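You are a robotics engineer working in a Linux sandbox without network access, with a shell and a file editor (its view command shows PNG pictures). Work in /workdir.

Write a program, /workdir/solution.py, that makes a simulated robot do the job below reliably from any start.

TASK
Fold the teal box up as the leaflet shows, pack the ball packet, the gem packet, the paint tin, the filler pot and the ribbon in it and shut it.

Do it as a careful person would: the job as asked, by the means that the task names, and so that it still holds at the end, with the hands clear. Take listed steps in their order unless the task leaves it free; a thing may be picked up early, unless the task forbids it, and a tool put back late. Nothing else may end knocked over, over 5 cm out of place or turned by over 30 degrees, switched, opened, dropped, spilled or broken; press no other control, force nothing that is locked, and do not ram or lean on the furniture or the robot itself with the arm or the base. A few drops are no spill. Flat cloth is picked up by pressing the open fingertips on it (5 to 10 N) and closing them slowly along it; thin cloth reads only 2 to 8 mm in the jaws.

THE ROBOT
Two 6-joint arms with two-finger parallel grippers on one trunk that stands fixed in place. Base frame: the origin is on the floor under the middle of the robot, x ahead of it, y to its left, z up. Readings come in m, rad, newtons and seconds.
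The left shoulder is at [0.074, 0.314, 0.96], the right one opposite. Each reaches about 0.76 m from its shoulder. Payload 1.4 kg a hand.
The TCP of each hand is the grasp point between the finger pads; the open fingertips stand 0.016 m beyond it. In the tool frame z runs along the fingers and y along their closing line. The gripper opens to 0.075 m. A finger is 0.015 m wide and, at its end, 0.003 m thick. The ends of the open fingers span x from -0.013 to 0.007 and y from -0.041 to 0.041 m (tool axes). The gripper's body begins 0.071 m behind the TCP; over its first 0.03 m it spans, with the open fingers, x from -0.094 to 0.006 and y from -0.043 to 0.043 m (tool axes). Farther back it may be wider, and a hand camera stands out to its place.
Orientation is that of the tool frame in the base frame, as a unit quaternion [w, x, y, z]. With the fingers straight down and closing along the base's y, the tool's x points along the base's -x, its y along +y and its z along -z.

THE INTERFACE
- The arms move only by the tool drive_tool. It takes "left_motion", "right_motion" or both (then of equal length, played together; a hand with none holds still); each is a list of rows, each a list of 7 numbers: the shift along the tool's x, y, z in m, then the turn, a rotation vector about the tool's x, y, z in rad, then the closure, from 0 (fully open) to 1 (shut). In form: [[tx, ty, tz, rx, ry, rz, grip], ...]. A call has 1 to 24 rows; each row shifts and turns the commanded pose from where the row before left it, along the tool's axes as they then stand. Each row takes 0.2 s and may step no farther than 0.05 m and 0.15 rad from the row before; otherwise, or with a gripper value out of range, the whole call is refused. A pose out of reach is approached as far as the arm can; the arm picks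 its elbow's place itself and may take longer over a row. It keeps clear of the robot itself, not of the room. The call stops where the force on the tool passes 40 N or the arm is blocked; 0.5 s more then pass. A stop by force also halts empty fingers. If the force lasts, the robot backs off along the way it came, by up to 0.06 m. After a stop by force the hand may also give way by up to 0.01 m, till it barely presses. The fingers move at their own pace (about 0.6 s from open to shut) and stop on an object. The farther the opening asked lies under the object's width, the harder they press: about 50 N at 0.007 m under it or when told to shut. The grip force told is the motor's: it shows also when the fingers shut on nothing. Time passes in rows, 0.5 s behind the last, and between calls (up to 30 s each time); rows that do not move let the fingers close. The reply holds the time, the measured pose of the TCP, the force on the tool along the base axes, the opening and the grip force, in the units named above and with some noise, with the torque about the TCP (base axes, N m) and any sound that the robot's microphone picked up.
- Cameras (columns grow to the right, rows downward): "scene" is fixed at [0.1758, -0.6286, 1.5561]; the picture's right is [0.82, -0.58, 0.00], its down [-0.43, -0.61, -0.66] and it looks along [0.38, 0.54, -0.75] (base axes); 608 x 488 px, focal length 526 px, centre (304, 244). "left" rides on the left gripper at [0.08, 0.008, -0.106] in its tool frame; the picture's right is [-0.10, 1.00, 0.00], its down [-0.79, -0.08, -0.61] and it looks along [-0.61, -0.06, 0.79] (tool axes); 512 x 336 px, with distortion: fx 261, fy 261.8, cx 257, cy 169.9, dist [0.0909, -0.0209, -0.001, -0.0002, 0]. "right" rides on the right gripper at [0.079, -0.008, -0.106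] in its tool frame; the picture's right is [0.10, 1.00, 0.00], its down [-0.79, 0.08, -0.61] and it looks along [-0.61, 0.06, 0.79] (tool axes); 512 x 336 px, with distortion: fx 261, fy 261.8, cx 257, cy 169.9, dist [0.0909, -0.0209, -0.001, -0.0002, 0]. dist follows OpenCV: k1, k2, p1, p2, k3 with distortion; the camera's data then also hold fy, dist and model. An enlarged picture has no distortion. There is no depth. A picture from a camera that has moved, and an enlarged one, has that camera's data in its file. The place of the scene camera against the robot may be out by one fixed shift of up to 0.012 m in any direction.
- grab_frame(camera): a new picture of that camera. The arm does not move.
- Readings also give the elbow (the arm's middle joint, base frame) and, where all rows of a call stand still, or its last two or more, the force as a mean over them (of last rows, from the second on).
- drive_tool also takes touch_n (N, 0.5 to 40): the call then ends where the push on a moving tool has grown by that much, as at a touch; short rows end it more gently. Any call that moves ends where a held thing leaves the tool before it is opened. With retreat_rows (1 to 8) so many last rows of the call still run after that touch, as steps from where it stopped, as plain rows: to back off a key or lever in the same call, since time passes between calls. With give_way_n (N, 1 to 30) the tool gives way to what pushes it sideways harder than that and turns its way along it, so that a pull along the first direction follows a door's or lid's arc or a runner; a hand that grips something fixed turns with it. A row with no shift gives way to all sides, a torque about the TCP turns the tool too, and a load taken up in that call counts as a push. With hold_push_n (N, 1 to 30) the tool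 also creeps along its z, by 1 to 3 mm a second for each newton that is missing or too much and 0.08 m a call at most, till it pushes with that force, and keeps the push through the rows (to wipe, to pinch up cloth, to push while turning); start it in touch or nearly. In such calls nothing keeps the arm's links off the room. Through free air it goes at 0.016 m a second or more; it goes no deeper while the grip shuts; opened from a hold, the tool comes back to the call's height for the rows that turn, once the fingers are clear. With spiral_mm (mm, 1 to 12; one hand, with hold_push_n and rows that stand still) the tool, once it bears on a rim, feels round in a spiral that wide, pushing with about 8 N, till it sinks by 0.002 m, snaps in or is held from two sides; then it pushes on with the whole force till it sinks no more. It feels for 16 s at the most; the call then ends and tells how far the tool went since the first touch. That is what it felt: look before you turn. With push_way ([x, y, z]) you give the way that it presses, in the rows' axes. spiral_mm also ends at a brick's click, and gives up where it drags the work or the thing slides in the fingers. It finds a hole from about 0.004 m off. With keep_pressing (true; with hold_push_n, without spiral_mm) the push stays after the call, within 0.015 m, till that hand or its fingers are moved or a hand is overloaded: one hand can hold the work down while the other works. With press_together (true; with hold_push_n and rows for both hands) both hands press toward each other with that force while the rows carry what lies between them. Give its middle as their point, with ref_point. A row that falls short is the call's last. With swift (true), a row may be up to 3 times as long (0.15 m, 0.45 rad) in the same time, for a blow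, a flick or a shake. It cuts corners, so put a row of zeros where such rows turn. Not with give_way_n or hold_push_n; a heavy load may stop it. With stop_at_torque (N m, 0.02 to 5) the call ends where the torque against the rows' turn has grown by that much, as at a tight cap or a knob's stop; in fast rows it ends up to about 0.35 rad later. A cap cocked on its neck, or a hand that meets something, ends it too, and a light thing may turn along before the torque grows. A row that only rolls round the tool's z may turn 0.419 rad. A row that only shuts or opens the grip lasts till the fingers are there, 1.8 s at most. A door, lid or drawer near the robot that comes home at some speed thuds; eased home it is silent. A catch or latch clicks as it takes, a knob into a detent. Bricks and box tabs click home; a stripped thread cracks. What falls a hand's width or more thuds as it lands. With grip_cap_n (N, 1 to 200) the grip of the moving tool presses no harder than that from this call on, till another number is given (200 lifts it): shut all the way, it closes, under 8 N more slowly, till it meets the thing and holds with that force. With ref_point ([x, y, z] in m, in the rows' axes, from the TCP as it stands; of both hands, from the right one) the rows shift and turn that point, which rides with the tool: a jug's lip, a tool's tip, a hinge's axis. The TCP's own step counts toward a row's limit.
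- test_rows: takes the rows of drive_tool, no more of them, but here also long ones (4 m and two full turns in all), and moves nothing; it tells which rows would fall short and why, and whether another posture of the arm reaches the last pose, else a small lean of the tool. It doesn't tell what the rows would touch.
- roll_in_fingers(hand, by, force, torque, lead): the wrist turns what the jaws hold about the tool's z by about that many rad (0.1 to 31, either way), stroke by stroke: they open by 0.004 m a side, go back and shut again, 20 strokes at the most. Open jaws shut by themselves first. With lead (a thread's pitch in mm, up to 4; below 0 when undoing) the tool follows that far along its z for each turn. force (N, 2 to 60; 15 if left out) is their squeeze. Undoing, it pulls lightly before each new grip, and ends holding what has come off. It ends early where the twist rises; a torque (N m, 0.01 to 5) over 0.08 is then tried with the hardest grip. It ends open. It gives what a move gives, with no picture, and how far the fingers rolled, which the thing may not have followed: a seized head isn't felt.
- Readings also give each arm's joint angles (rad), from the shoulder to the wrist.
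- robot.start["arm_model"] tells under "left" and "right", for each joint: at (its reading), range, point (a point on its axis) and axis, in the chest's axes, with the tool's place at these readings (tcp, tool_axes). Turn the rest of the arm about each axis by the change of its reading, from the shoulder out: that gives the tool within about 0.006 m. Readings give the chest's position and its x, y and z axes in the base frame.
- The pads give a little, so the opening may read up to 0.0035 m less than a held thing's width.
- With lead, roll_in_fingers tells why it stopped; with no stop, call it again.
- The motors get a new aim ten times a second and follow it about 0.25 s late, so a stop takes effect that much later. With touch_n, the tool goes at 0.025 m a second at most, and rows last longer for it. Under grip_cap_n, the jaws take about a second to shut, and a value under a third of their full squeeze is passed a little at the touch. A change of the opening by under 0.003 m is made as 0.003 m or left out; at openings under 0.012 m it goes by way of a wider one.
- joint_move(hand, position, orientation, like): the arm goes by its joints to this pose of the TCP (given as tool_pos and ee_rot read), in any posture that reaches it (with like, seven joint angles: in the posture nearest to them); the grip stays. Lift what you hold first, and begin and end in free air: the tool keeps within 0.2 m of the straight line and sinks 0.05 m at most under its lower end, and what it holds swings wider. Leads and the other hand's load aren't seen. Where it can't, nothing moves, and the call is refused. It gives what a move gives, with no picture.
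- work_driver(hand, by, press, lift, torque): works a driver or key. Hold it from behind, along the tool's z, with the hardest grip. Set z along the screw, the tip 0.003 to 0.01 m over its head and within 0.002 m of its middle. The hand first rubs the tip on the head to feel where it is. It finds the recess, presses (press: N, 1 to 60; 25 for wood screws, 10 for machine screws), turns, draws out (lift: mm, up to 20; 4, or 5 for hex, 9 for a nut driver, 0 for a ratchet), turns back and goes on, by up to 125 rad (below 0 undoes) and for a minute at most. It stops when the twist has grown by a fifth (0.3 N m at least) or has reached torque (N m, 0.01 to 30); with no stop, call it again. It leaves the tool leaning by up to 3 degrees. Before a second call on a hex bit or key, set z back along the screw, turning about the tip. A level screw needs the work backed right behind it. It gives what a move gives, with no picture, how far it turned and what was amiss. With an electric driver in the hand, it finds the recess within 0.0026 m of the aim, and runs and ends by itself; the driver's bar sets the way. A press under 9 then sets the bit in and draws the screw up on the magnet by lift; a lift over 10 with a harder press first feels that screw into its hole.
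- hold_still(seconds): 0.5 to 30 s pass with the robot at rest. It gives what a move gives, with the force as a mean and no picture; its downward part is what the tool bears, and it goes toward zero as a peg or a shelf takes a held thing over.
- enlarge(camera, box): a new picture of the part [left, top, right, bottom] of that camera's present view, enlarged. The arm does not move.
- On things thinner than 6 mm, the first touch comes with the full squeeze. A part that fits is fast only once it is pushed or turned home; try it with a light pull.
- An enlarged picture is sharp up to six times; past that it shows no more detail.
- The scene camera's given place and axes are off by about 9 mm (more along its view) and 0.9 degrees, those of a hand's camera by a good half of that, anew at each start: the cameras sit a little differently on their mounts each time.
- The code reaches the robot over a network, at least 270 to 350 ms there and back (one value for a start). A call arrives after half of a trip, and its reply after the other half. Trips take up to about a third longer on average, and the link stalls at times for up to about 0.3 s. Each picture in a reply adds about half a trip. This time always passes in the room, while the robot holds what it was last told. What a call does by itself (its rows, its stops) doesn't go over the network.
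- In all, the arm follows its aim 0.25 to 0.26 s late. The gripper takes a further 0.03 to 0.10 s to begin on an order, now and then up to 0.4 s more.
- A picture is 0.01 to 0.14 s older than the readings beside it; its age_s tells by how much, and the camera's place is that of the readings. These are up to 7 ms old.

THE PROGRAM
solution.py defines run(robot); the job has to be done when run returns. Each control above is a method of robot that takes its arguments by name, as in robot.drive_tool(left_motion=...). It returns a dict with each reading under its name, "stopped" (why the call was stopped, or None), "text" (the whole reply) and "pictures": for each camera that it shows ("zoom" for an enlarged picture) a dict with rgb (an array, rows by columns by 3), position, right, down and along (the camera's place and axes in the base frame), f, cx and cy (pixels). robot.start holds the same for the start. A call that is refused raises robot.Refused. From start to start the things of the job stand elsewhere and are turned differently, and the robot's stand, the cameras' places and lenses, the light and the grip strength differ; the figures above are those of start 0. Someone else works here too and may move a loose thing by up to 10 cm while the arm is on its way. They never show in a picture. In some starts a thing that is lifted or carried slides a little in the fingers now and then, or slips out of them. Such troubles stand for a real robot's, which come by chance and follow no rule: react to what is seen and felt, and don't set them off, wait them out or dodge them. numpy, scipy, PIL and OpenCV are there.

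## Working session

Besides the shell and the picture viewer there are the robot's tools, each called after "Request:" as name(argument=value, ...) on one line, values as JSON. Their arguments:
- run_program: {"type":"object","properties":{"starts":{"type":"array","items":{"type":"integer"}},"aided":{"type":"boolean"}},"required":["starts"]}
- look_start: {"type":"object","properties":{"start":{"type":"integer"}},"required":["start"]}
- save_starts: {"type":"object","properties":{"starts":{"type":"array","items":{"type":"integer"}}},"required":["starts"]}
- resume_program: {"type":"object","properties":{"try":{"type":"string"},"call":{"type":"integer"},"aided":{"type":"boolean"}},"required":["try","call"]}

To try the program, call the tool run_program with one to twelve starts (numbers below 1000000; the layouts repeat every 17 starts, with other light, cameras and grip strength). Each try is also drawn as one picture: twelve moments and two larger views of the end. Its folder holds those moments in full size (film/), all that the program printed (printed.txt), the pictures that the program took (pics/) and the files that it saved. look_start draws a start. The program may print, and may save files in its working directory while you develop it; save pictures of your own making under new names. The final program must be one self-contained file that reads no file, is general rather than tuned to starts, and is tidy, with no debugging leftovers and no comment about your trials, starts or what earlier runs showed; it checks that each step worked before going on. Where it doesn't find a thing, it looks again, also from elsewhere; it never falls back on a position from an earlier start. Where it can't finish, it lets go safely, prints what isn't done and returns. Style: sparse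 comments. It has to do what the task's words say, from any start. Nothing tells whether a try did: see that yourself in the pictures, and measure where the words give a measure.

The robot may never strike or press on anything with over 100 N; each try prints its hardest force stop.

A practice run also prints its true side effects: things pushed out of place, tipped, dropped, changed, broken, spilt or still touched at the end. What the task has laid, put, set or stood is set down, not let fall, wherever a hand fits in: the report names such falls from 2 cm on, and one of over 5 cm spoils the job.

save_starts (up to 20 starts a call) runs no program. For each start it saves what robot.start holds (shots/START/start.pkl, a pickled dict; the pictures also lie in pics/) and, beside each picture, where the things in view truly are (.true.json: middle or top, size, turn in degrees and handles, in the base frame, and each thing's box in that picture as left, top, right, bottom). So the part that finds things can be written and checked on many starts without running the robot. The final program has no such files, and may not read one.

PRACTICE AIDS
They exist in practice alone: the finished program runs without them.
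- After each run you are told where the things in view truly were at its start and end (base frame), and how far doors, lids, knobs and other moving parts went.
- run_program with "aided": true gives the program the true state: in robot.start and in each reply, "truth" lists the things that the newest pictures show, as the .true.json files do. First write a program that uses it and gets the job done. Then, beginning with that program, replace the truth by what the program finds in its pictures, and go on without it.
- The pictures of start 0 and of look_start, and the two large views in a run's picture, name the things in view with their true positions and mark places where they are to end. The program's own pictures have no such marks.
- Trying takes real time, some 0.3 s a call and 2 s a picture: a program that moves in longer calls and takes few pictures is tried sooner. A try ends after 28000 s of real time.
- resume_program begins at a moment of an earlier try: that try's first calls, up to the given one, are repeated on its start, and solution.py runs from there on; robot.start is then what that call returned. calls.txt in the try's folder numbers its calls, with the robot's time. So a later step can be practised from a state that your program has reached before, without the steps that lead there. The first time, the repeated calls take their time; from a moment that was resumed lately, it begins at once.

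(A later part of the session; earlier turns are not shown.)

```bash
cd /workdir && cat src/f_fold.py src/e_watch.py
```

```text
class Pinch:
    """Jaws that stand across a crease: one finger beside it, the other at the free panel's edge.

    A flat panel is rolled up a little by its edge, a half-raised one is hoisted into the jaws and turned,
    and a standing one is pushed over while its edge slides up the pad."""

    def __init__(self, box, crease, along, cam, goal=150):
        _, hinge, self.axis, outline = PANELS[crease]
        self.box, self.cam, self.goal = box, cam, goal * RAD
        self.out = np.cross(Z, self.axis)
        self.hinge = hinge + np.abs(self.axis) * along
        self.length = (outline @ self.out[:2]).max() - hinge @ self.out
        self.start = max(0, box.fold[crease]) * RAD
        sliding = self.start > 52 * RAD and goal > 120 and crease != "far"
        self.way = "roll" if self.start < 12 * RAD else "slide" if sliding else "hoist"
        span = self.length * np.cos(self.start) + CARD / 2 * np.sin(self.start)
        self.inset = {"roll": 0.003, "hoist": 0.005, "slide": min(0.044, 0.071 - span)}[self.way]
        self.force = box.pose[:3, :3] @ {"roll": -24 * Z - 3 * self.out, "hoist": -7 * Z, "slide": -21 * Z}[self.way]
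        self.upright = -4 * RAD if self.way == "roll" else 0
        self.wide = min(OPENING, self.inset + span + 0.006)
        self.side = -np.sign(np.cross(-Z, cam) @ self.out)

    def at(self, width):
        return TIP + Y * self.side * width / 2

    def pose(self, lean, width, height=0.0, sprung=0.0):
        """sprung is the share of its own slope that the lid still has."""
        point = self.hinge - self.inset * self.out + Z * CARD / 2
        if point[1] < PANELS["back"][1][1]:
            point = apply(about(PANELS["back"][1], -X * sprung * self.box.fold["back"] * RAD), point)
        point[2] += height + 0.003 * max(0, np.sin(lean))
        return self.box.pose @ tool(np.sin(lean) * self.out - np.cos(lean) * Z, self.cam, point, self.at(width))

    def width(self, angle, lean):
        c, d, rest = CARD / 2, self.inset, angle - lean
        if rest < np.pi / 2:
            return self.length * np.cos(rest) + c * np.sin(rest) + d * np.cos(lean) - c * np.sin(lean)
        return (c + d * np.sin(angle) + c * np.cos(angle)) / np.sin(rest)

    def stroke(self, most):
        """Leans and openings that push a standing panel over."""
        goal = min(self.goal, np.arccos(np.clip((0.004 - self.inset * np.cos(most)) / self.length, -1, 1)) + most)
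        angles = np.linspace(self.start, goal, 2 + int((goal - self.start) / (3 * RAD)))
        leans = np.clip((angles - max(self.start, 60 * RAD)) / 2.2, 0, most)
        return [(lean, self.width(angle, lean)) for angle, lean in zip(angles, leans)]

    def hoisted(self, angle):
        """Pose and opening of jaws that have the panel at this angle, its edge stuck to one pad."""
        depth = min(self.length * np.sin(self.start) - CARD / 2, self.length / 2)
        a = min(angle, np.pi / 2)
        width = (depth * np.cos(a) + CARD) / np.sin(a)
        across = self.length * np.cos(a) + CARD / 2 * np.sin(a) - width / 2
        height = self.length * np.sin(max(self.start, min(a - 8 * RAD, 60 * RAD))) - depth
        point = self.hinge + across * self.out + Z * height
        return self.box.pose @ about(self.hinge, self.axis * (angle - a)) @ tool(-Z, self.cam, point), width

    def key_poses(self, lean):
        last = (self.hoisted((90 + lean) * RAD)[0] if self.way == "hoist"
                else (self.pose(lean * RAD, 0.06), self.force, self.at(0.06)))
        return [self.pose(0, OPENING, 0.08, 1), (self.pose(0, self.wide), self.force, self.at(self.wide)), last]


class Folder(Watch):
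    """Folds single panels."""

    def __init__(self, robot):
        super().__init__(robot)
        self.held = None

    def seize(self):
        self.grip(self.right, 0)
        if not 0.0003 < self.right.opening < 0.006:
            raise Trouble("the card isn't in the fingers")

    def let_go(self, width=0.03, back=0.045):
        self.grip(self.right, width)
        self.move(self.right, backed(self.right.want, back))
        self.drop_hold()

    def drop_hold(self):
        if self.held and not self.locked:
            self.box = self.box.folded(self.held[1])
        self.held = None

    @property
    def locked(self):
        return self.clicks >= 2

    def turn(self, pose, start, goal, rest):
        """Holds a seized panel bent for a while, and lets it back before letting go."""
        self.move(self.right, [pose(angle) for angle in np.linspace(start, goal, 16)], speed=0.08)
        self.wait(7)
        self.move(self.right, [pose(angle) for angle in np.linspace(goal, rest, 8)], speed=0.08)

    def roll(self, p, most):
        hand, lean = self.right, p.upright
        width = p.width(p.start, lean)
        self.move(hand, [p.pose(lean, width)] * 6, width - 0.008, p.force, p.at(width), cap=8)
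        for _ in range(5):
            width = hand.opening
            self.move(hand, [p.pose(lean, width)] * 3, width - 0.004, p.force, p.at(width))
            if hand.squeeze > 14:
                break
        self.move(hand, [p.pose(most / 2, width), p.pose(most, width)], None, p.force, p.at(width), turn=0.35)
        self.wait(6)
        self.release(p, most)

    def push_over(self, p, most):
        stroke = p.stroke(most)
        for part in (stroke[i:i + 12] for i in range(0, len(stroke), 12)):
            self.move(self.right, [p.pose(*way) for way in part], [width - 0.001 for _, width in part], p.force,
                      p.at(part[-1][1]), turn=0.15)
        self.wait(7)
        self.release(p, stroke[-1][0])

    def release(self, p, lean):
        widths = list(np.linspace(self.right.opening, OPENING, 5))
        self.move(self.right, [p.pose(lean, width) for width in widths], widths, 0.6 * p.force, self.right.at)
        self.move(self.right, [p.pose(lean, OPENING, 0.003), p.pose(0, OPENING, 0.006)])

    def hoist(self, p, most):
        angles = np.arctan(1 / np.linspace(1 / np.tan(p.start), 0.05, 12))
        for part, force in ((angles[angles < 0.7], p.force), (angles[angles >= 0.7], NO_FORCE)):
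            if len(part):
                poses, widths = zip(*map(p.hoisted, part))
                self.move(self.right, list(poses), list(widths), force, speed=0.025)
        self.seize()
        self.turn(lambda angle: p.hoisted(angle * RAD)[0], 90, min(p.goal / RAD, 90 + most / RAD), 85)
        self.grip(self.right, 0.04)

    def pinch(self, p):
        hand, lean = self.right, p.upright
        most = hand.easiest(range(57 if p.way == "hoist" else 36, 20, -3), p.key_poses, 0.035) * RAD
        slopes = np.linspace(1, 0, 5) if p.box.fold["back"] > 3 else [0]
        self.move(hand, p.pose(lean, p.wide, 0.058 if p.start > 0.2 else 0.03, slopes[0]), p.wide, settle=1)
        self.move(hand, [p.pose(lean, p.wide, 0.004, s) for s in slopes], speed=0.08, settle=2)
        self.move(hand, p.pose(lean, p.wide, -0.004), speed=0.03)
        try:
            self.move(hand, p.pose(lean, p.wide), force=p.force, at=p.at(p.wide))
            {"roll": self.roll, "hoist": self.hoist, "slide": self.push_over}[p.way](p, most)
        except Trouble as trouble:
            print(f"A pinch is broken off: {trouble}")
            self.move(hand, [raised(hand.want, 0.004), p.pose(0, OPENING, 0.008)], OPENING)
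        shifts = [p.pose(0, 0, 0, s)[:3, 3] - p.pose(0, 0)[:3, 3] for s in slopes[::-1]]
        self.move(hand, [frame(None, shift) @ hand.want for shift in shifts], speed=0.08)
        self.move(hand, [raised(hand.want, 0.03), p.pose(0, OPENING, 0.08, 1)], [hand.width, OPENING])

    def crease(self, name, site, least, wanted=0):
        """Bends a crease till it stays at the least angle, once more if it is short of the wanted one."""
        def plan():
            return Pinch(self.box, name, *site)

        for _ in range(12):
            self.hover(self.right, lambda: plan().pose(0, OPENING, 0.08, 1), OPENING)
            angle = self.box.fold[name]
            if angle >= max(least, wanted):
                return
            wanted *= angle < least
            self.unsure = {"back": (0, 36)} if self.box.fold["back"] > 3 and "back" in lineage(name) else {}
            self.unsure[name] = max(-4, angle - 15), 110
            self.pinch(plan())
        raise Trouble(f"the {name} panel doesn't stay up")

    def side_site(self, sides):
        options = [(side, (along, cam)) for along in (0, -0.04) for side in sides for cam in (-Y, Y)]
        return self.right.easiest(options, lambda o: Pinch(self.box, o[0], *o[1]).key_poses(33), 0.15)

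    def side_grip(self, side, along, tilt, cam, angle=None):
        """The pose in the box's frame of a hand that holds a side wall by its faces."""
        s = SIDES[side]
        grip = tool([-s * np.cos(tilt * RAD), np.sin(tilt * RAD), 0], cam, np.array([s * 0.1095, along, 0]))
        return Box(np.eye(4), {side: self.box.fold[side] if angle is None else angle}).frames[side] @ grip

    def take_side(self, grips, *poses):
        """Seizes a side wall in the easiest of these ways, given the poses that the box is to have."""
        def key_poses(how):
            grip = self.side_grip(*how, 89)
            return [backed(self.box.pose @ grip, 0.05)] + [T @ grip for T in (self.box.pose, *poses)]

        side, *how = self.right.easiest(list(itertools.product(*grips)), key_poses, 0.1)
        self.hover(self.right, lambda: backed(self.box.pose @ self.side_grip(side, *how), 0.05), 0.036)
        self.move(self.right, self.box.pose @ self.side_grip(side, *how), settle=1)
        self.seize()
        self.held = self.side_grip(side, *how, 89), {side: self.box.fold[side]}
        self.box = self.box.folded({side: 89})
        self.carry(np.eye(4))

    def carry(self, *tilts, speed=0.06):
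        """Moves the box in the right hand through these poses, given in the frame in which it lies."""
        self.move(self.right, [self.box.pose @ T @ self.held[0] for T in tilts], speed=speed, turn=5 * speed, settle=1)

    def slide(self, spot):
        self.box = self.box.moved(lying(*spot))
        self.carry(np.eye(4))

    def lies_at(self, spot):
        shift, turn = gap(self.box.pose, lying(*spot))
        return shift < 0.012 and turn < 4 * RAD

    def bring(self, spot, sides=tuple(SIDES)):
        """Slides the box to a spot by a side wall that stands."""
        for _ in range(4):
            if self.lies_at(spot):
                return
            self.take_side([sides, (0, -0.04), (0, 20), (-Y, Y)], lying(*spot), raised(lying(*spot), 0.05))
            self.slide(spot)
            self.let_go()
            self.see(self.right)
        raise Trouble("the box can't be brought to a free spot")

    def flat_spot(self, support=0.045):
        return self.ground.spot((0.40, -0.17), support, [(-0.14, 0.147, -0.15, 0.15), (-0.09, 0.09, 0.15, 0.22),
                                                         (-0.06, 0.13, 0.22, 0.27), (-0.13, 0.135, -0.35, -0.15)])

    def tray_spot(self, support=0.06):
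        return self.ground.spot((0.39, -0.03), support, [(-0.095, 0.105, -0.15, 0.15), (-0.13, 0.135, -0.35, -0.15)])


class Ground:
    """Where the table is free, by the votes of several views."""

    CELL = 0.005
    XS, YS = np.arange(0.15, 0.75, CELL), np.arange(-0.7, 0.4, CELL)

    def __init__(self, views):
        points = np.stack(np.broadcast_arrays(self.XS[:, None], self.YS, TABLE), -1)
        red, _, blue = np.moveaxis([view.rgb for view in views], -1, 0)
        warmth = (red - blue).clip(0) / np.sqrt(red + 10)
        flat = (warmth > 0.55 * np.percentile(warmth, 96)) | (np.array([view.teal for view in views]) > 0.15)
        past_fingers = cv2.erode(np.float32(np.sum(flat, 0) > 1), np.ones((7, 7)))
        seen = free = 0
        for view, mask in zip(views, flat):
            uv = view.project(points)
            steep = (view.eye[2] - TABLE) / np.linalg.norm(points - view.eye, axis=-1)
            vote = steep ** 8 * view.holds(uv) * sample(past_fingers, uv)
            seen, free = seen + vote, free + vote * sample(np.float32(mask), uv)
        self.blocked = cv2.medianBlur(np.float32(free < 0.55 * seen), 3)
        off_table = self.blocked[:, (self.YS > -0.45) & (self.YS < -0.08)].mean(1) > 0.25
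        self.edge = self.XS[off_table & (self.XS < 0.42)].max(initial=0.15) + self.CELL / 2
        self.blocked[self.XS < self.edge + 0.015] = 0

    def spot(self, ideal, support, parts):
        """The spot nearest to the ideal one that is support behind the table's edge and has these rectangles free."""
        def cost(spot):
            x, y = self.XS - spot[0], self.YS - spot[1]
            hits = sum(self.blocked[(x > x0) & (x < x1)][:, (y > y0) & (y < y1)].sum() for x0, x1, y0, y1 in parts)
            overhang = max(0, self.edge + support - spot[0])
            return 0.01 * hits + 30 * overhang + np.hypot(2 * (spot[0] - ideal[0]), spot[1] - ideal[1])

        shifts = itertools.product(np.arange(-0.04, 0.061, self.CELL), np.arange(-0.2, 0.001, self.CELL))
        return (*min((np.add(ideal, shift) for shift in shifts), key=cost), 0.0)


class Watch(Rig):
    """Keeps track of the box."""

    PARKS = {"left": (0.29, 0.48, 0.96), "right": (0.29, -0.48, 0.96)}
    # fingertips (x; y from the box's middle; height), the camera's side, and where the fingers point
    STUDIES = {
        "right": [(0.34, -0.02, 0.19, 180, 0.1, 0), (0.40, 0.03, 0.16, 250, 0, 0.2), (0.33, 0.08, 0.15, 215, 0.2, 0.4),
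                  (0.45, 0.04, 0.13, 170, 0.45, 0), (0.40, 0.04, 0.11, 125, 0, -0.1), (0.38, -0.12, 0.17, 95, 0.1, -0.2),
                  (0.32, -0.13, 0.11, 150, -0.2, -0.2), (0.44, -0.18, 0.12, 190, 0.3, -0.3),
                  (0.36, -0.22, 0.12, 230, -0.3, 0), (0.44, -0.16, 0.15, 275, 0.3, 0.1),
                  (0.35, -0.05, 0.11, 265, -0.35, 0.1), (0.32, -0.06, 0.12, 185, 0, 0.5)],
        "left": [(0.40, 0.24, 0.19, 90, 0.1, -0.35), (0.33, 0.16, 0.16, 130, 0.1, -0.1), (0.45, 0.20, 0.13, 60, 0, -0.3),
                 (0.42, 0.12, 0.12, 175, 0.3, -0.5), (0.32, 0.10, 0.13, 200, 0, -0.2), (0.34, 0.02, 0.15, 160, 0.3, -0.4),
                 (0.40, 0.06, 0.12, 100, 0.35, -0.3), (0.36, 0.24, 0.12, 105, -0.25, -0.1), (0.31, 0.17, 0.11, 170, -0.2, 0),
                 (0.44, 0.28, 0.13, 70, -0.1, -0.6)],
    }

    def __init__(self, robot):
        super().__init__(robot)
        self.box = Box(lying(0.43, -0.25, 0))
        self.unsure = {}
        self.ground = self.scene_pose = None

    def scene(self):
        view = View(self.robot.grab_frame(camera="scene")["pictures"]["scene"])
        view.pose = view.read if self.scene_pose is None else self.scene_pose
        return view

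    def clear_height(self):
        corners = [apply(T, np.c_[PANELS[n][3], np.zeros(len(PANELS[n][3]))]) for n, T in self.box.frames.items()]
        return max(TABLE + 0.085, np.vstack(corners)[:, 2].max() + 0.035)

    def go(self, hand, pose, width=None, over=None):
        self.travel(hand, pose, width, over or self.clear_height())

    def park(self, hand):
        self.go(hand, tool(-Z, -X, np.array(self.PARKS[hand.name])), OPENING)

    def levelled(self):
        return self.box.moved(lying(*self.box.spot))

    def look(self, hand):
        """Takes the box's state from this hand's camera, if the picture settles it."""
        fit = find_box(self.levelled(), self.view(hand), self.unsure)
        if not fit.good or not all(fit.shows(crease) for crease in self.unsure):
            return False
        self.box, self.unsure = fit.box, {}
        return True

    def glance(self):
        """Takes the box's rough place from the scene camera."""
        play = LYING * [1, 1, 8, 1, 1, 1]
        fit = find_box(self.levelled(), self.scene(), self.unsure, play, 0.25, 0.8)
        if fit.count > 60 and fit.share > 0.5:
            self.box = self.box.moved(lying(*fit.box.spot))

    def search(self, hand):
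        """Looks at the box from several sides until it is seen."""
        for _ in range(2):
            crease = next(reversed(self.unsure), "base")
            middle = apply(self.box.frames[crease], np.r_[PANELS[crease][3].mean(0), 0])
            middle = np.r_[(2 * middle[:2] + self.box.pose[:2, 3]) / 3, self.clear_height() + 0.04]
            poses = [tool(-Z - 0.15 * side, side, middle + 0.07 * side) for side in map(heading, np.arange(8) * np.pi / 4)]
            poses = [T for T in poses if hand.ease(T) > 0.03 and T[0, 3] < self.box.spot[0] + 0.08]
            for pose in sorted(poses, key=lambda T: gap(T, hand.want)[1]):
                self.go(hand, pose)
                self.grip(hand, 0)
                if self.look(hand):
                    return
            self.glance()
        raise Trouble("the box can't be made out")

    def see(self, hand):
        if not self.look(hand):
            self.search(hand)

    def hover(self, hand, pose, width, over=None):
        """Goes to a pose that is a function of the box, and makes sure from there that the box is where it was."""
        for _ in range(5):
            aimed = pose()
            self.go(hand, aimed, width, over)
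            if not self.look(hand):
                before = None if self.unsure else self.box.pose
                self.search(hand)
                if before is not None and gap(before, self.box.pose)[0] < 0.005:
                    self.go(hand, pose(), width, over)
                    return
            elif gap(aimed, pose())[0] < 0.015:
                return
        raise Trouble("the box doesn't stay in its place")

    def study(self, hand, leeway):
        """Learns the arm's errors from many views of the box; leeway is how well its place is known."""
        views, sightings, spot = [], [], self.box.spot
        for x, y, z, cam, *lean in self.STUDIES[hand.name]:
            pose = tool([*lean, -1], heading(cam * RAD), np.array([x, spot[1] + y, TABLE + z]))
            if hand.ease(pose) < 0.03:
                continue
            self.go(hand, pose, OPENING)
            views.append(self.view(hand))
            fit = find_box(self.box, views[-1], None, LOOSE, reaches=(40, 30, 20, 12, 8, 5, 3, 2, 2))
            if fit.good and fit.count > 90:
                sightings.append((views[-1], fit))
                if len(sightings) in (1, 4):
                    self.box = self.box.moved(lying(*hand.calibrate(sightings, spot, leeway)[0]))
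        if len(sightings) < 6:
            raise Trouble("too few views show the box")
        spot, misses = hand.calibrate(sightings, spot, leeway)
        self.box = self.box.moved(lying(*spot))
        if np.sort(misses)[-2] > 0.008:
            hand.errors = hand.PRIOR.copy()
            hand.yield_to_stop()
            raise Trouble("the views of the box disagree")
        for view in views:
            view.pose = hand.camera(view)
        return views

    def survey(self):
        self.park(self.left)
        self.glance()
        views = self.study(self.right, 0.03)
        for x, y, lean in ((0.37, 0.04, 0), (0.48, 0, 0.25), (0.47, -0.15, 0.2), (0.36, -0.3, -0.2)):
            self.go(self.right, tool([lean, 0, -1], -X, np.array([x, y, TABLE + 0.19])))
            views.append(self.view(self.right))
        self.ground = Ground(views)
        view = self.scene()
        fit = find_box(self.box, view, None, LOOSE * [0.4, 0.4, 0.4, 0.1, 0.1, 0.1])
        if fit.good:
            self.scene_pose = self.box.pose @ inv(fit.box.pose) @ view.pose
```

```bash
cd /workdir && cat src/h_pack.py src/i_shut.py src/j_run.py
```

```text
COLOURS = {"white": (34, 33.5, 32.5), "purple": (32, 21, 47), "yellow": (47, 39, 14), "pink": (40, 28, 32),
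           "wood": (42, 34, 24), "teal": (17, 42, 41)}
BOARD = TABLE + 0.008


def colour_mask(rgb, colour):
    shares = 100 * rgb / (rgb.sum(-1, keepdims=True) + 1)
    misses = (shares[..., None, :] - np.array(list(COLOURS.values()))) ** 2 @ [1, 2, 1]
    return misses.argmin(-1) == list(COLOURS).index(colour)


class Block:
    """An upright block, or a cylinder if it has no width; its pose is the middle of its bottom."""

    def __init__(self, length, width, height, pose=None):
        self.size = np.array([length, width or length, height]) / 1000
        self.radius = 0 if width else self.size[0] / 2
        self.pose = pose

    def beside(self, points):
        q = np.abs(points[..., :2]) - self.size[:2] / 2 + self.radius
        return np.linalg.norm(q.clip(0), axis=-1) + q.max(-1).clip(None, 0) - self.radius

    def distance(self, points):
        points = apply(inv(self.pose), points)
        return np.maximum(self.beside(points), points[..., 2] - self.size[2])

    def outline(self):
        ways = np.array([heading(a) for a in np.arange(16) * np.pi / 8])
        return (ways if self.radius else (1.5 * ways).clip(-1, 1)) * self.size / 2


class Item(Block):
    """A thing to pack; slot is its x, y and turn in the box, rim the edge of its top that has another colour."""

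    def __init__(self, name, size, colour, slot, rim=0.0):
        super().__init__(*size)
        self.name, self.dimensions, self.colour, self.rim = name, size, colour, rim
        self.slot = frame(rot(Z * slot[2] * RAD), [slot[0] / 1000, slot[1] / 1000, CARD / 2])

    def seek(self, view, box, near, span):
        """The pose, in the plane of near and within span of it, at which the view shows the item's top, or None."""
        cell = 0.001 if span < 0.05 else 0.0025
        steps = np.arange(-round((span + 0.045) / cell), round((span + 0.045) / cell) + 1) * cell
        grid = np.stack(np.broadcast_arrays(steps[:, None], steps, self.size[2]), -1)
        points = apply(near, grid)
        uv = view.project(points)
        rgb, seen = sample(view.rgb, uv), view.holds(uv)
        seen[seen] = box.hit(view.eye, points[seen] - view.eye)[0] > 0.97
        value = np.float32(rgb.max(-1) * colour_mask(rgb, self.colour) * seen)
        value = cv2.morphologyEx(value, cv2.MORPH_CLOSE, np.ones((2 * int(0.003 / cell) + 1,) * 2))
        brightest = np.maximum(cv2.dilate(value, np.ones((int(0.03 / cell),) * 2)), 0.5 * np.percentile(view.rgb.max(-1), 90))
        top = (10 * (value / brightest - 0.68)).clip(-1, 1) * seen
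        edge = round(span / cell)
        best, most = None, 0.72 if span < 0.05 else 0.85
        for yaw in [0] if self.radius else np.arange(-90, 90, 2 if span < 0.05 else 9) * RAD:
            depth = -self.beside(grid[edge:-edge, edge:-edge] @ rot(Z * yaw)) - self.rim
            kernel = (depth / 0.002).clip(-1, 1) * (depth > -0.007)
            kernel = np.float32(kernel / np.where(kernel > 0, 2 * kernel.clip(0).sum(), 2 * (-kernel).clip(0).sum()))
            agree, shown = (cv2.matchTemplate(np.float32(image), k, cv2.TM_CCORR)
                            for image, k in ((top, kernel), (seen, np.abs(kernel))))
            agree = np.where(shown > 0.7, agree / np.maximum(shown, 0.7) - 0.1 * (1 - shown), 0)
            if agree.max() > most:
                most = agree.max()
                shift = (np.array(np.unravel_index(agree.argmax(), agree.shape)) - edge) * cell
                best = near @ frame(rot(Z * yaw), [*shift, 0])
        self.score = most
        return best

    def on_wood(self, view, pose):
        around = apply(pose, self.outline() * 1.5)
        return colour_mask(sample(view.rgb, view.project(around)), "wood").mean() > 0.6


def hand_hull(width):
    """Points on the fingers, the gripper's body and the camera, with the jaws this wide."""
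    fingers = [(x, side * (500 * width + y), 16 - d) for d in range(0, 72, 7) for x in np.linspace(-13 - 0.93 * d, 7, 5)
               for y in (0, 3 + 0.325 * d) for side in (-1, 1)]
    body = itertools.product(np.linspace(-94, 6, 6), (-43, 0, 43), [-71])
    camera = itertools.product((60, 97), (-20, 20), (-93, -118))
    return np.array([*fingers, *body, *camera]) / 1000


class Packer(Builder):
    """Packs the things with the left hand."""

    PAD = TIP - 0.004 * Z
    WALLS = ((2.8, 170, 53, 81.5, 0), (2.8, 170, 53, -81.5, 0), (164, 10, 54, 0, 83), (164, 2.8, 50, 0, -83.5))

    def __init__(self, robot):
        super().__init__(robot)
        self.items = [Item("ball packet", (58, 40, 21), "white", (38, 26, 0)),
                      Item("gem packet", (46, 34, 18), "purple", (-42, -4, 0)),
                      Item("paint tin", (45, None, 21), "white", (-30, 41, 0), 0.0035),
                      Item("filler pot", (48, None, 21), "yellow", (-27, -51, 0)),
                      Item("ribbon", (44, None, 18), "pink", (30, -27, 0))]
        self.seats = {}

    def obstacles(self, item):
        for other in self.items:
            if other.name in self.seats:
                other.pose = self.box.pose @ self.seats[other.name]
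        walls = [Block(*size, self.box.pose @ frame(None, [x / 1000, y / 1000, 0])) for *size, x, y in self.WALLS]
        return walls + [other for other in self.items if other is not item and other.pose is not None]

    def clearance(self, item, points):
        near = [block for block in self.obstacles(item) if block.distance(points.reshape(-1, 3)[::17]).min() < 0.06]
        return np.min([block.distance(points).min(-1) for block in near] + [np.ones(points.shape[:-2])], 0)

    def margin(self, points):
        """How far these points keep from where the wings, the flap and the back ears are to be."""
        x, y, _ = np.moveaxis(apply(inv(self.box.pose), points), -1, 0)
        return np.minimum(0.073 - np.abs(x), np.minimum(0.069 - y, y + 0.082)).min(-1)

    def packed(self, item):
        if item.name not in self.seats:
            return False
        others = self.obstacles(item)[len(self.WALLS):]
        outline = apply(item.pose, item.outline())
        return self.margin(outline) > -0.002 and all(other.distance(outline).min() > -0.004 for other in others)

    def reaching(self, point, bearing, tilt, roll=0):
        """The hand with its pads at the point, its camera towards the bearing and its top tilted that way."""
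        cam = heading(bearing)
        return tool(-Z - np.tan(tilt * RAD) * cam + np.tan(roll * RAD) * np.cross(Z, cam), cam, point, self.PAD)

    def spot_item(self, item, view, near, span):
        """Takes an item's place from a view, be it in the box, on the board or on the table."""
        pose = item.seek(view, self.box, frame(None, [*near[:2], BOARD]), span)
        if pose is None:
            return False
        boxed = self.margin(pose[None, :3, 3]) > -0.005
        height = self.box.pose[2, 3] + CARD / 2 if boxed else TABLE if item.on_wood(view, pose) else BOARD
        pose = item.seek(view, self.box, frame(None, [*pose[:2, 3], height]), 0.012)
        if pose is None:
            return False
        item.pose = pose
        self.seats.pop(item.name, None)
        if boxed:
            self.seats[item.name] = inv(self.box.pose) @ pose
        return True

    def overview(self, wanted):
        """Looks over the table and into the box until these items are seen."""
        hand, wanted = self.left, list(wanted)
        x, y, _ = self.box.spot
        stations = [(0.36, 0.22), (0.38, 0.10), (0.38, 0.34), (0.46, 0.2), (0.29, 0.2), (x - 0.03, y + 0.03), (x - 0.05, y - 0.03)]
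        for station, turn in [(station, turn) for turn in (0, -0.9) for station in stations]:
            point = np.array([*station, TABLE + 0.17])
            poses = [self.reaching(point, self.inward(point) + turn, tilt) for tilt in (-10, 0, 10, 20, 30)]
            self.go(hand, hand.easiest(poses, lambda pose: [pose]), 0)
            view = self.view(hand)
            for item in list(wanted):
                near, span = ((0.48, 0.15), 0.28) if item.pose is None else (item.pose[:2, 3], 0.28 if turn else 0.15)
                if self.spot_item(item, view, near, span):
                    wanted.remove(item)
            if not wanted:
                return
        raise Trouble(f"the {wanted[0].name} isn't to be seen")

    def inward(self, point):
        x, y, _ = self.left.chain.point[0] - point
        return np.arctan2(y, x)

    def inspect(self, item):
        """Looks at an item from as steeply above as the arm allows."""
        point = item.pose[:3, 3]
        poses = [backed(self.reaching(point, self.inward(point) + turn, tilt), 0.115)
                 for tilt in (0, 8, 16, 24, 32) for turn in (0, -0.8, 0.8, -1.5)]
        poses = [raised(pose, max(0, TABLE + 0.085 - pose[2, 3])) for pose in poses]
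        self.travel(self.left, self.left.easiest(poses, lambda pose: [pose]), OPENING, TABLE + 0.085)
        if self.margin(point[None]) > -0.04:
            self.look(self.left)
        if not self.spot_item(item, self.view(self.left), point, 0.04):
            self.overview([item])

    def plan_pick(self, item):
        """The hand's pose, the item's width in the jaws and their opening."""
        middle = apply(item.pose, Z * item.size[2] / 2)
        yaw = np.arctan2(item.pose[1, 0], item.pose[0, 0])
        options = []
        turns, offsets = (range(0, 360, 15), [0]) if item.radius else (range(0, 360, 90), (0, 0.011))
        for turn, offset, tilt, roll in itertools.product(turns, offsets, (0, 10, 18, 25, 31, 37, 43), (0, -10, 10)):
            pose = self.reaching(middle + offset * heading(yaw + turn * RAD), yaw + turn * RAD, tilt, roll)
            across = item.size[0 if turn % 180 else 1]
            cost = 0.0002 * abs(tilt - 20) + 0.0004 * abs(roll) + 0.4 * (across - item.size[1]) + 0.15 * offset
            cost -= 0.001 * np.cos(yaw + turn * RAD - self.inward(middle))
            for width in (min(OPENING, across + 0.022), across + 0.009):
                room = self.clearance(item, apply(pose, hand_hull(width)))
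                options.append((cost - min(room, 0.006) - 0.4 * (width - across), pose, across, width))
        for _, pose, across, width in sorted(options, key=lambda option: option[0]):
            if min(self.left.ease(T) for T in (pose, backed(pose, 0.08), raised(pose, 0.01))) > 0.03:
                return pose, across, width
        raise Trouble(f"the {item.name} is out of reach")

    def plan_place(self, item, hold, across):
        """The hand's pose that sets the item down near its slot, with room for the fingers; hold is the item in the hand."""
        steps = np.arange(-0.104, 0.105, 0.004)
        places = apply(self.box.pose, item.slot[:3, 3] + [(x, y, 0) for x in steps for y in steps])
        places = places[self.margin(places[:, None]) > item.size[1] / 2]
        away = np.linalg.norm(apply(inv(self.box.pose @ item.slot), places), axis=1)
        awaited = [Block(*other.dimensions, self.box.pose @ other.slot) for other in self.items
                   if other is not item and other.name not in self.seats]
        picked, options = np.arctan2(-hold[0, 2], -hold[2, 2]) / RAD, []
        for bearing, tilt in itertools.product(np.arange(45, 226, 15) * RAD + self.box.spot[2], (10, 17, 24)):
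            if abs(tilt - picked) > 21:
                continue
            pose = self.reaching(np.zeros(3), bearing, tilt)
            outline = apply(pose @ hold, item.outline())
            shift = -np.r_[outline[:, :2].mean(0), outline[:, 2].min()]
            feet = places[:, None] + (outline + shift) * [1, 1, 0]
            room = np.minimum(self.margin(feet) + 0.002, self.clearance(item, feet))
            free = np.flatnonzero(room > 0)
            if len(free):
                hull = apply(pose, hand_hull(across + 0.008)) + shift
                room = np.minimum(room[free], self.clearance(item, places[free, None] + hull)).clip(None, 0.007)
                crowding = sum((0.01 - block.distance(feet[free]).min(1)).clip(0) for block in awaited)
                costs = 0.15 * away[free] + 0.5 * crowding + 0.00008 * abs(tilt - picked) - room - 3 * room.clip(None, 0)
                options += [(costs[i], frame(None, places[free[i]] + shift) @ pose) for i in np.argsort(costs)[:6]]
        for _, pose in sorted(options, key=lambda option: option[0]):
            if min(self.left.ease(pose), self.left.ease(raised(pose, 0.06))) > 0.03:
                return pose
        raise Trouble(f"there is no room for the {item.name}")

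    def pick(self, item):
        """Gives the hand's pose as it closed on the item, and the item's width in the jaws."""
        hand = self.left
        for _ in range(5):
            pose, across, width = self.plan_pick(item)
            seen, above = item.pose, backed(pose, 0.085)
            self.travel(hand, hand.lifted(above, TABLE + 0.075 - above[2, 3]), OPENING, TABLE + 0.085)
            if not self.spot_item(item, self.view(hand), seen[:3, 3], 0.03):
                self.overview([item])
            elif gap(seen, item.pose)[0] < 0.012:
                pose, across, width = self.plan_pick(item)
                if gap(pose, above)[1] < 0.3:
                    break
        else:
            raise Trouble(f"the {item.name} doesn't stay in its place")
        self.move(hand, backed(pose, 0.03), width, speed=0.08, settle=2)
        self.move(hand, pose, speed=0.05, settle=1)
        hand.cap = 9
        self.grip(hand, 0)
        self.wait(0.5)
        return pose, across

    def holding(self, across):
        return abs(self.left.opening - across) < 0.007

    def set_down(self, pose, across):
        hand = self.left
        self.move(hand, hand.lifted(pose, 0.03), speed=0.06, settle=2)
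        if not self.holding(across):
            raise Trouble("the thing has slipped")
        self.move(hand, raised(pose, 0.009), speed=0.03)
        if hand.pose[2, 3] > pose[2, 3] + 0.016:
            raise Trouble("something is in the way")
        self.move(hand, raised(pose, -0.001), speed=0.03, settle=1)
        self.grip(hand, across + 0.008)
        self.move(hand, hand.lifted(pose, 0.03), speed=0.05)

    def transfer(self, item):
        hand = self.left
        origin, across = self.pick(item)
        hold = inv(origin) @ item.pose
        try:
            if not self.holding(across):
                raise Trouble("the fingers have missed")
            self.move(hand, [hand.lifted(origin, height) for height in (0.03, 0.075)], speed=0.08)
            self.hover(hand, lambda: hand.lifted(self.plan_place(item, hold, across), 0.072), 0, TABLE + 0.08)
            view = self.view(hand)
            seen = item.seek(view, self.box, hand.pose @ hold, 0.02)
            if seen is not None:
                hold = inv(hand.pose) @ seen
            place = self.plan_place(item, hold, across)
            item.pose = frame(None, (place @ hold)[:3, 3])
            self.seats.pop(item.name, None)
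            self.travel(hand, hand.lifted(place, 0.072), 0)
            self.set_down(place, across)
        except Trouble as trouble:
            print(f"Trouble with the {item.name}: {trouble}")
            if self.holding(across):
                item.pose = origin @ hold
                self.travel(hand, hand.lifted(origin, 0.075), 0, TABLE + 0.08)
                self.set_down(origin, across)
            else:
                self.grip(hand, min(OPENING, hand.opening + 0.008))
        finally:
            hand.cap = 200
        self.move(hand, hand.lifted(hand.want, TABLE + 0.09 - hand.want[2, 3]), speed=0.1)

    def pack(self):
        if np.linalg.norm((self.box.pose[:3, 3] - self.left.chain.point[0])[:2]) > 0.53 and not self.seats:
            self.park(self.left)
            self.bring(self.ground.spot((0.35, -0.03), 0.07, [(-0.1, 0.1, -0.15, 0.11), (-0.1, 0.1, -0.35, -0.15)]), ["near"])
        self.park(self.right)
        self.overview([item for item in self.items if item.name not in self.seats] or self.items[:1])
        for item in self.items * 2:
            for _ in range(5):
                if self.packed(item):
                    break
                self.transfer(item)
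                self.inspect(item)
        for item in self.items:
            self.inspect(item)
        loose = [item.name for item in self.items if not self.packed(item)]
        if loose:
            raise Trouble(f"the {loose[0]} doesn't lie in the box")


class Closer(Packer):
    """Shuts the lid with the right hand while the left one steadies the box."""

    def steady(self):
        """The left hand holds the box down with the front wall's top edge in the gap between its fingers."""
        def pose(y, z):
            return self.astride([-0.045, y, z], 58, 0.013, 1)

        for _ in range(3):
            self.hover(self.left, lambda: pose(0.125, 0.095), 0.013)
            self.move(self.left, pose(0.098, 0.051), settle=2)
            self.move(self.left, pose(0.084, 0.051), speed=0.03, settle=1)
            self.move(self.left, pose(0.084, 0.038), speed=0.03)
            self.move(self.left, pose(0.085, 0.042), force=-9 * Z - Y)
            say('steady', (apply(inv(self.box.pose) @ self.left.pose, TIP) * 1e3))
            if self.left.pose[2, 3] > self.left.want[2, 3] - 0.012:
                return
            self.unsteady()
        raise Trouble("the box can't be steadied")

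    def unsteady(self):
        self.move(self.left, self.left.want)
        self.move(self.left, raised(backed(self.left.want, 0.04), 0.015))

    def on_lid(self, back, lid, tilt, depth=22):
        """The open right hand whose rear finger pushes the lid: by its edge while that is low, then on its outer face."""
        panel = Box(np.eye(4), {"back": back, "lid": lid}).frames["lid"]
        if back + lid < 90 - tilt:
            point = apply(panel, [0, -0.3034, -CARD / 2]) - rot(X * tilt * RAD) @ Z * depth / 1000
        else:
            point = apply(panel, [0, depth / 1000 - 0.3024, -CARD / 2])
        return self.astride(point, -tilt, OPENING, -1, self.lean)

    def tucking(self, lid, tilt, flap, lever):
        """Pose and opening of the right hand with one finger on the lid and the other on the flap."""
        frames = Box(np.eye(4), {"back": 89, "lid": lid, "flap": flap}).frames
        point = apply(frames["flap"], [0.01, -0.3024 - lever / 1000, -CARD / 2])
        normal, across = frames["lid"][:3, 2], rot(X * tilt * RAD) @ -Y
        width = (apply(frames["lid"], [0, -0.25, -CARD / 2]) - point) @ normal / (across @ normal)
        return self.astride(point, -tilt, width, 1, self.lean), width

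    def pushing(self, back, lid):
        slopes = 109, 124, 134, 144, 151
        return self.on_lid(back, lid, np.interp(back + lid, slopes, (35, 30, 22, 12, 5)), np.interp(back + lid, slopes, (22, 25, 30, 32, 35)))

    def swing_lid(self):
        def behind():
            return self.pushing(self.box.fold["back"], self.box.fold["lid"]) @ frame(None, -0.015 * Y)

        self.hover(self.right, lambda: backed(behind(), 0.06), OPENING)
        self.move(self.right, behind(), speed=0.08, settle=1)
        back, lid = self.box.fold["back"], np.clip(self.box.fold["lid"], 0, 61)
        way = [(angle, lid) for angle in np.arange(89, back, -10)[::-1]] + [(89, angle) for angle in np.arange(62, lid, -9)[::-1]]
        self.unsure = {"back": (20, 95), "lid": (-6, 95)}
        self.move(self.right, [self.pushing(*angles) for angles in way], speed=0.08, settle=1)

    def tuck(self):
        """Curls the flap under, so that it enters behind the front wall as the lid comes down."""
        for step in ((62, 0, 70, 32), (63, -4, 85, 28), (65, -6, 100, 26), (68, -8, 112, 25), (73, -8, 114, 24), (77, -10, 112, 20)):
            pose, width = self.tucking(*step)
            self.move(self.right, [pose] * 2, width, speed=0.04, settle=2)
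            self.view(self.left)
            say('tuck', step)
        self.move(self.right, self.on_lid(89, 79, -5, 52), OPENING, speed=0.04, settle=1)
        self.box, self.unsure = self.box.folded({"back": 89, "flap": 95, "near wing": 89, "far wing": 89}), {"lid": (60, 92)}
        self.look(self.right)
        self.unsure = {"back": (20, 95), "lid": (0, 95), "flap": (50, 100)}
        if self.box.fold["lid"] < 76.5:
            raise Trouble("the flap isn't in")

    def shut(self):
        hand = self.right
        if self.unsure:
            self.see(hand)
        if self.box.fold["back"] + self.box.fold["lid"] < 15:
            self.hold_tray()
            self.prop()
            self.release_tray()
            self.park(hand)
        self.steady()
        for self.lean in (0, 8, 14, 20):
            if min(hand.ease(T) for T in (self.pushing(25, 0), self.pushing(89, 10), self.tucking(77, -10, 112, 20)[0])) > 0.07:
                break
        if self.box.fold["back"] + self.box.fold["lid"] < 167:
            self.swing_lid()
            say('swung', self.lean)
            self.tuck()
        else:
            self.go(hand, raised(self.on_lid(89, 81, 10, 52), 0.02), OPENING)
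        for step in ((89, 81, 10, 52), (89, 86, 15, 52), (90, 90, 15, 52), (90, 92, 15, 52)):
            self.move(hand, self.on_lid(*step), speed=0.04, settle=1)
            say('press', step, self.right.pose[2, 3] - self.right.want[2, 3])
        self.wait(15)
        self.move(hand, raised(hand.want, 0.09), speed=0.04)
        self.unsteady()
        self.wait(5)
        self.box, self.unsure = self.box.folded({"back": 90, "flap": 89}), {"lid": (40, 94)}
        self.see(hand)
        if self.box.fold["lid"] < 87:
            raise Trouble("the lid doesn't stay shut")


class Job(Closer):
    def steps(self):
        return [("finding the box", self.survey),
                ("the side walls", self.sides),
                ("gauging the left arm", self.gauge_left),
                ("the ears", self.ears),
                ("the front wall", self.front),
                ("the wall's top", self.top),
                ("the inner wall", self.tray),
                ("the back wall", self.back),
                ("the wings and the flap", self.wings),
                ("packing", self.pack),
                ("shutting the lid", self.shut)]

    def withdraw(self):
        """Lets go and lifts both hands clear."""
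        waiting = list(self.hands)
        for hand in self.hands * 3:
            if hand in waiting:
                try:
                    if apply(hand.want, TIP)[2] < self.clear_height():
                        self.travel(hand, hand.want, min(OPENING, hand.opening + 0.02))
                    self.park(hand)
                    waiting.remove(hand)
                except Trouble as trouble:
                    print(f"The {hand.name} hand can't withdraw: {trouble}")
        self.drop_hold()

    def attempt(self, name, step):
        for _ in range(4):
            try:
                step()
                return True
            except (Trouble, self.robot.Refused) as trouble:
                print(f"Trouble with {name}: {trouble}")
                self.withdraw()
        return False


def run(robot):
    job = Job(robot)
    steps = job.steps()
    while steps and job.attempt(*steps[0]):
        steps.pop(0)
    job.withdraw()
    print("Not done: " + ", ".join(name for name, _ in steps) if steps else "The box is folded, packed and shut.")
```

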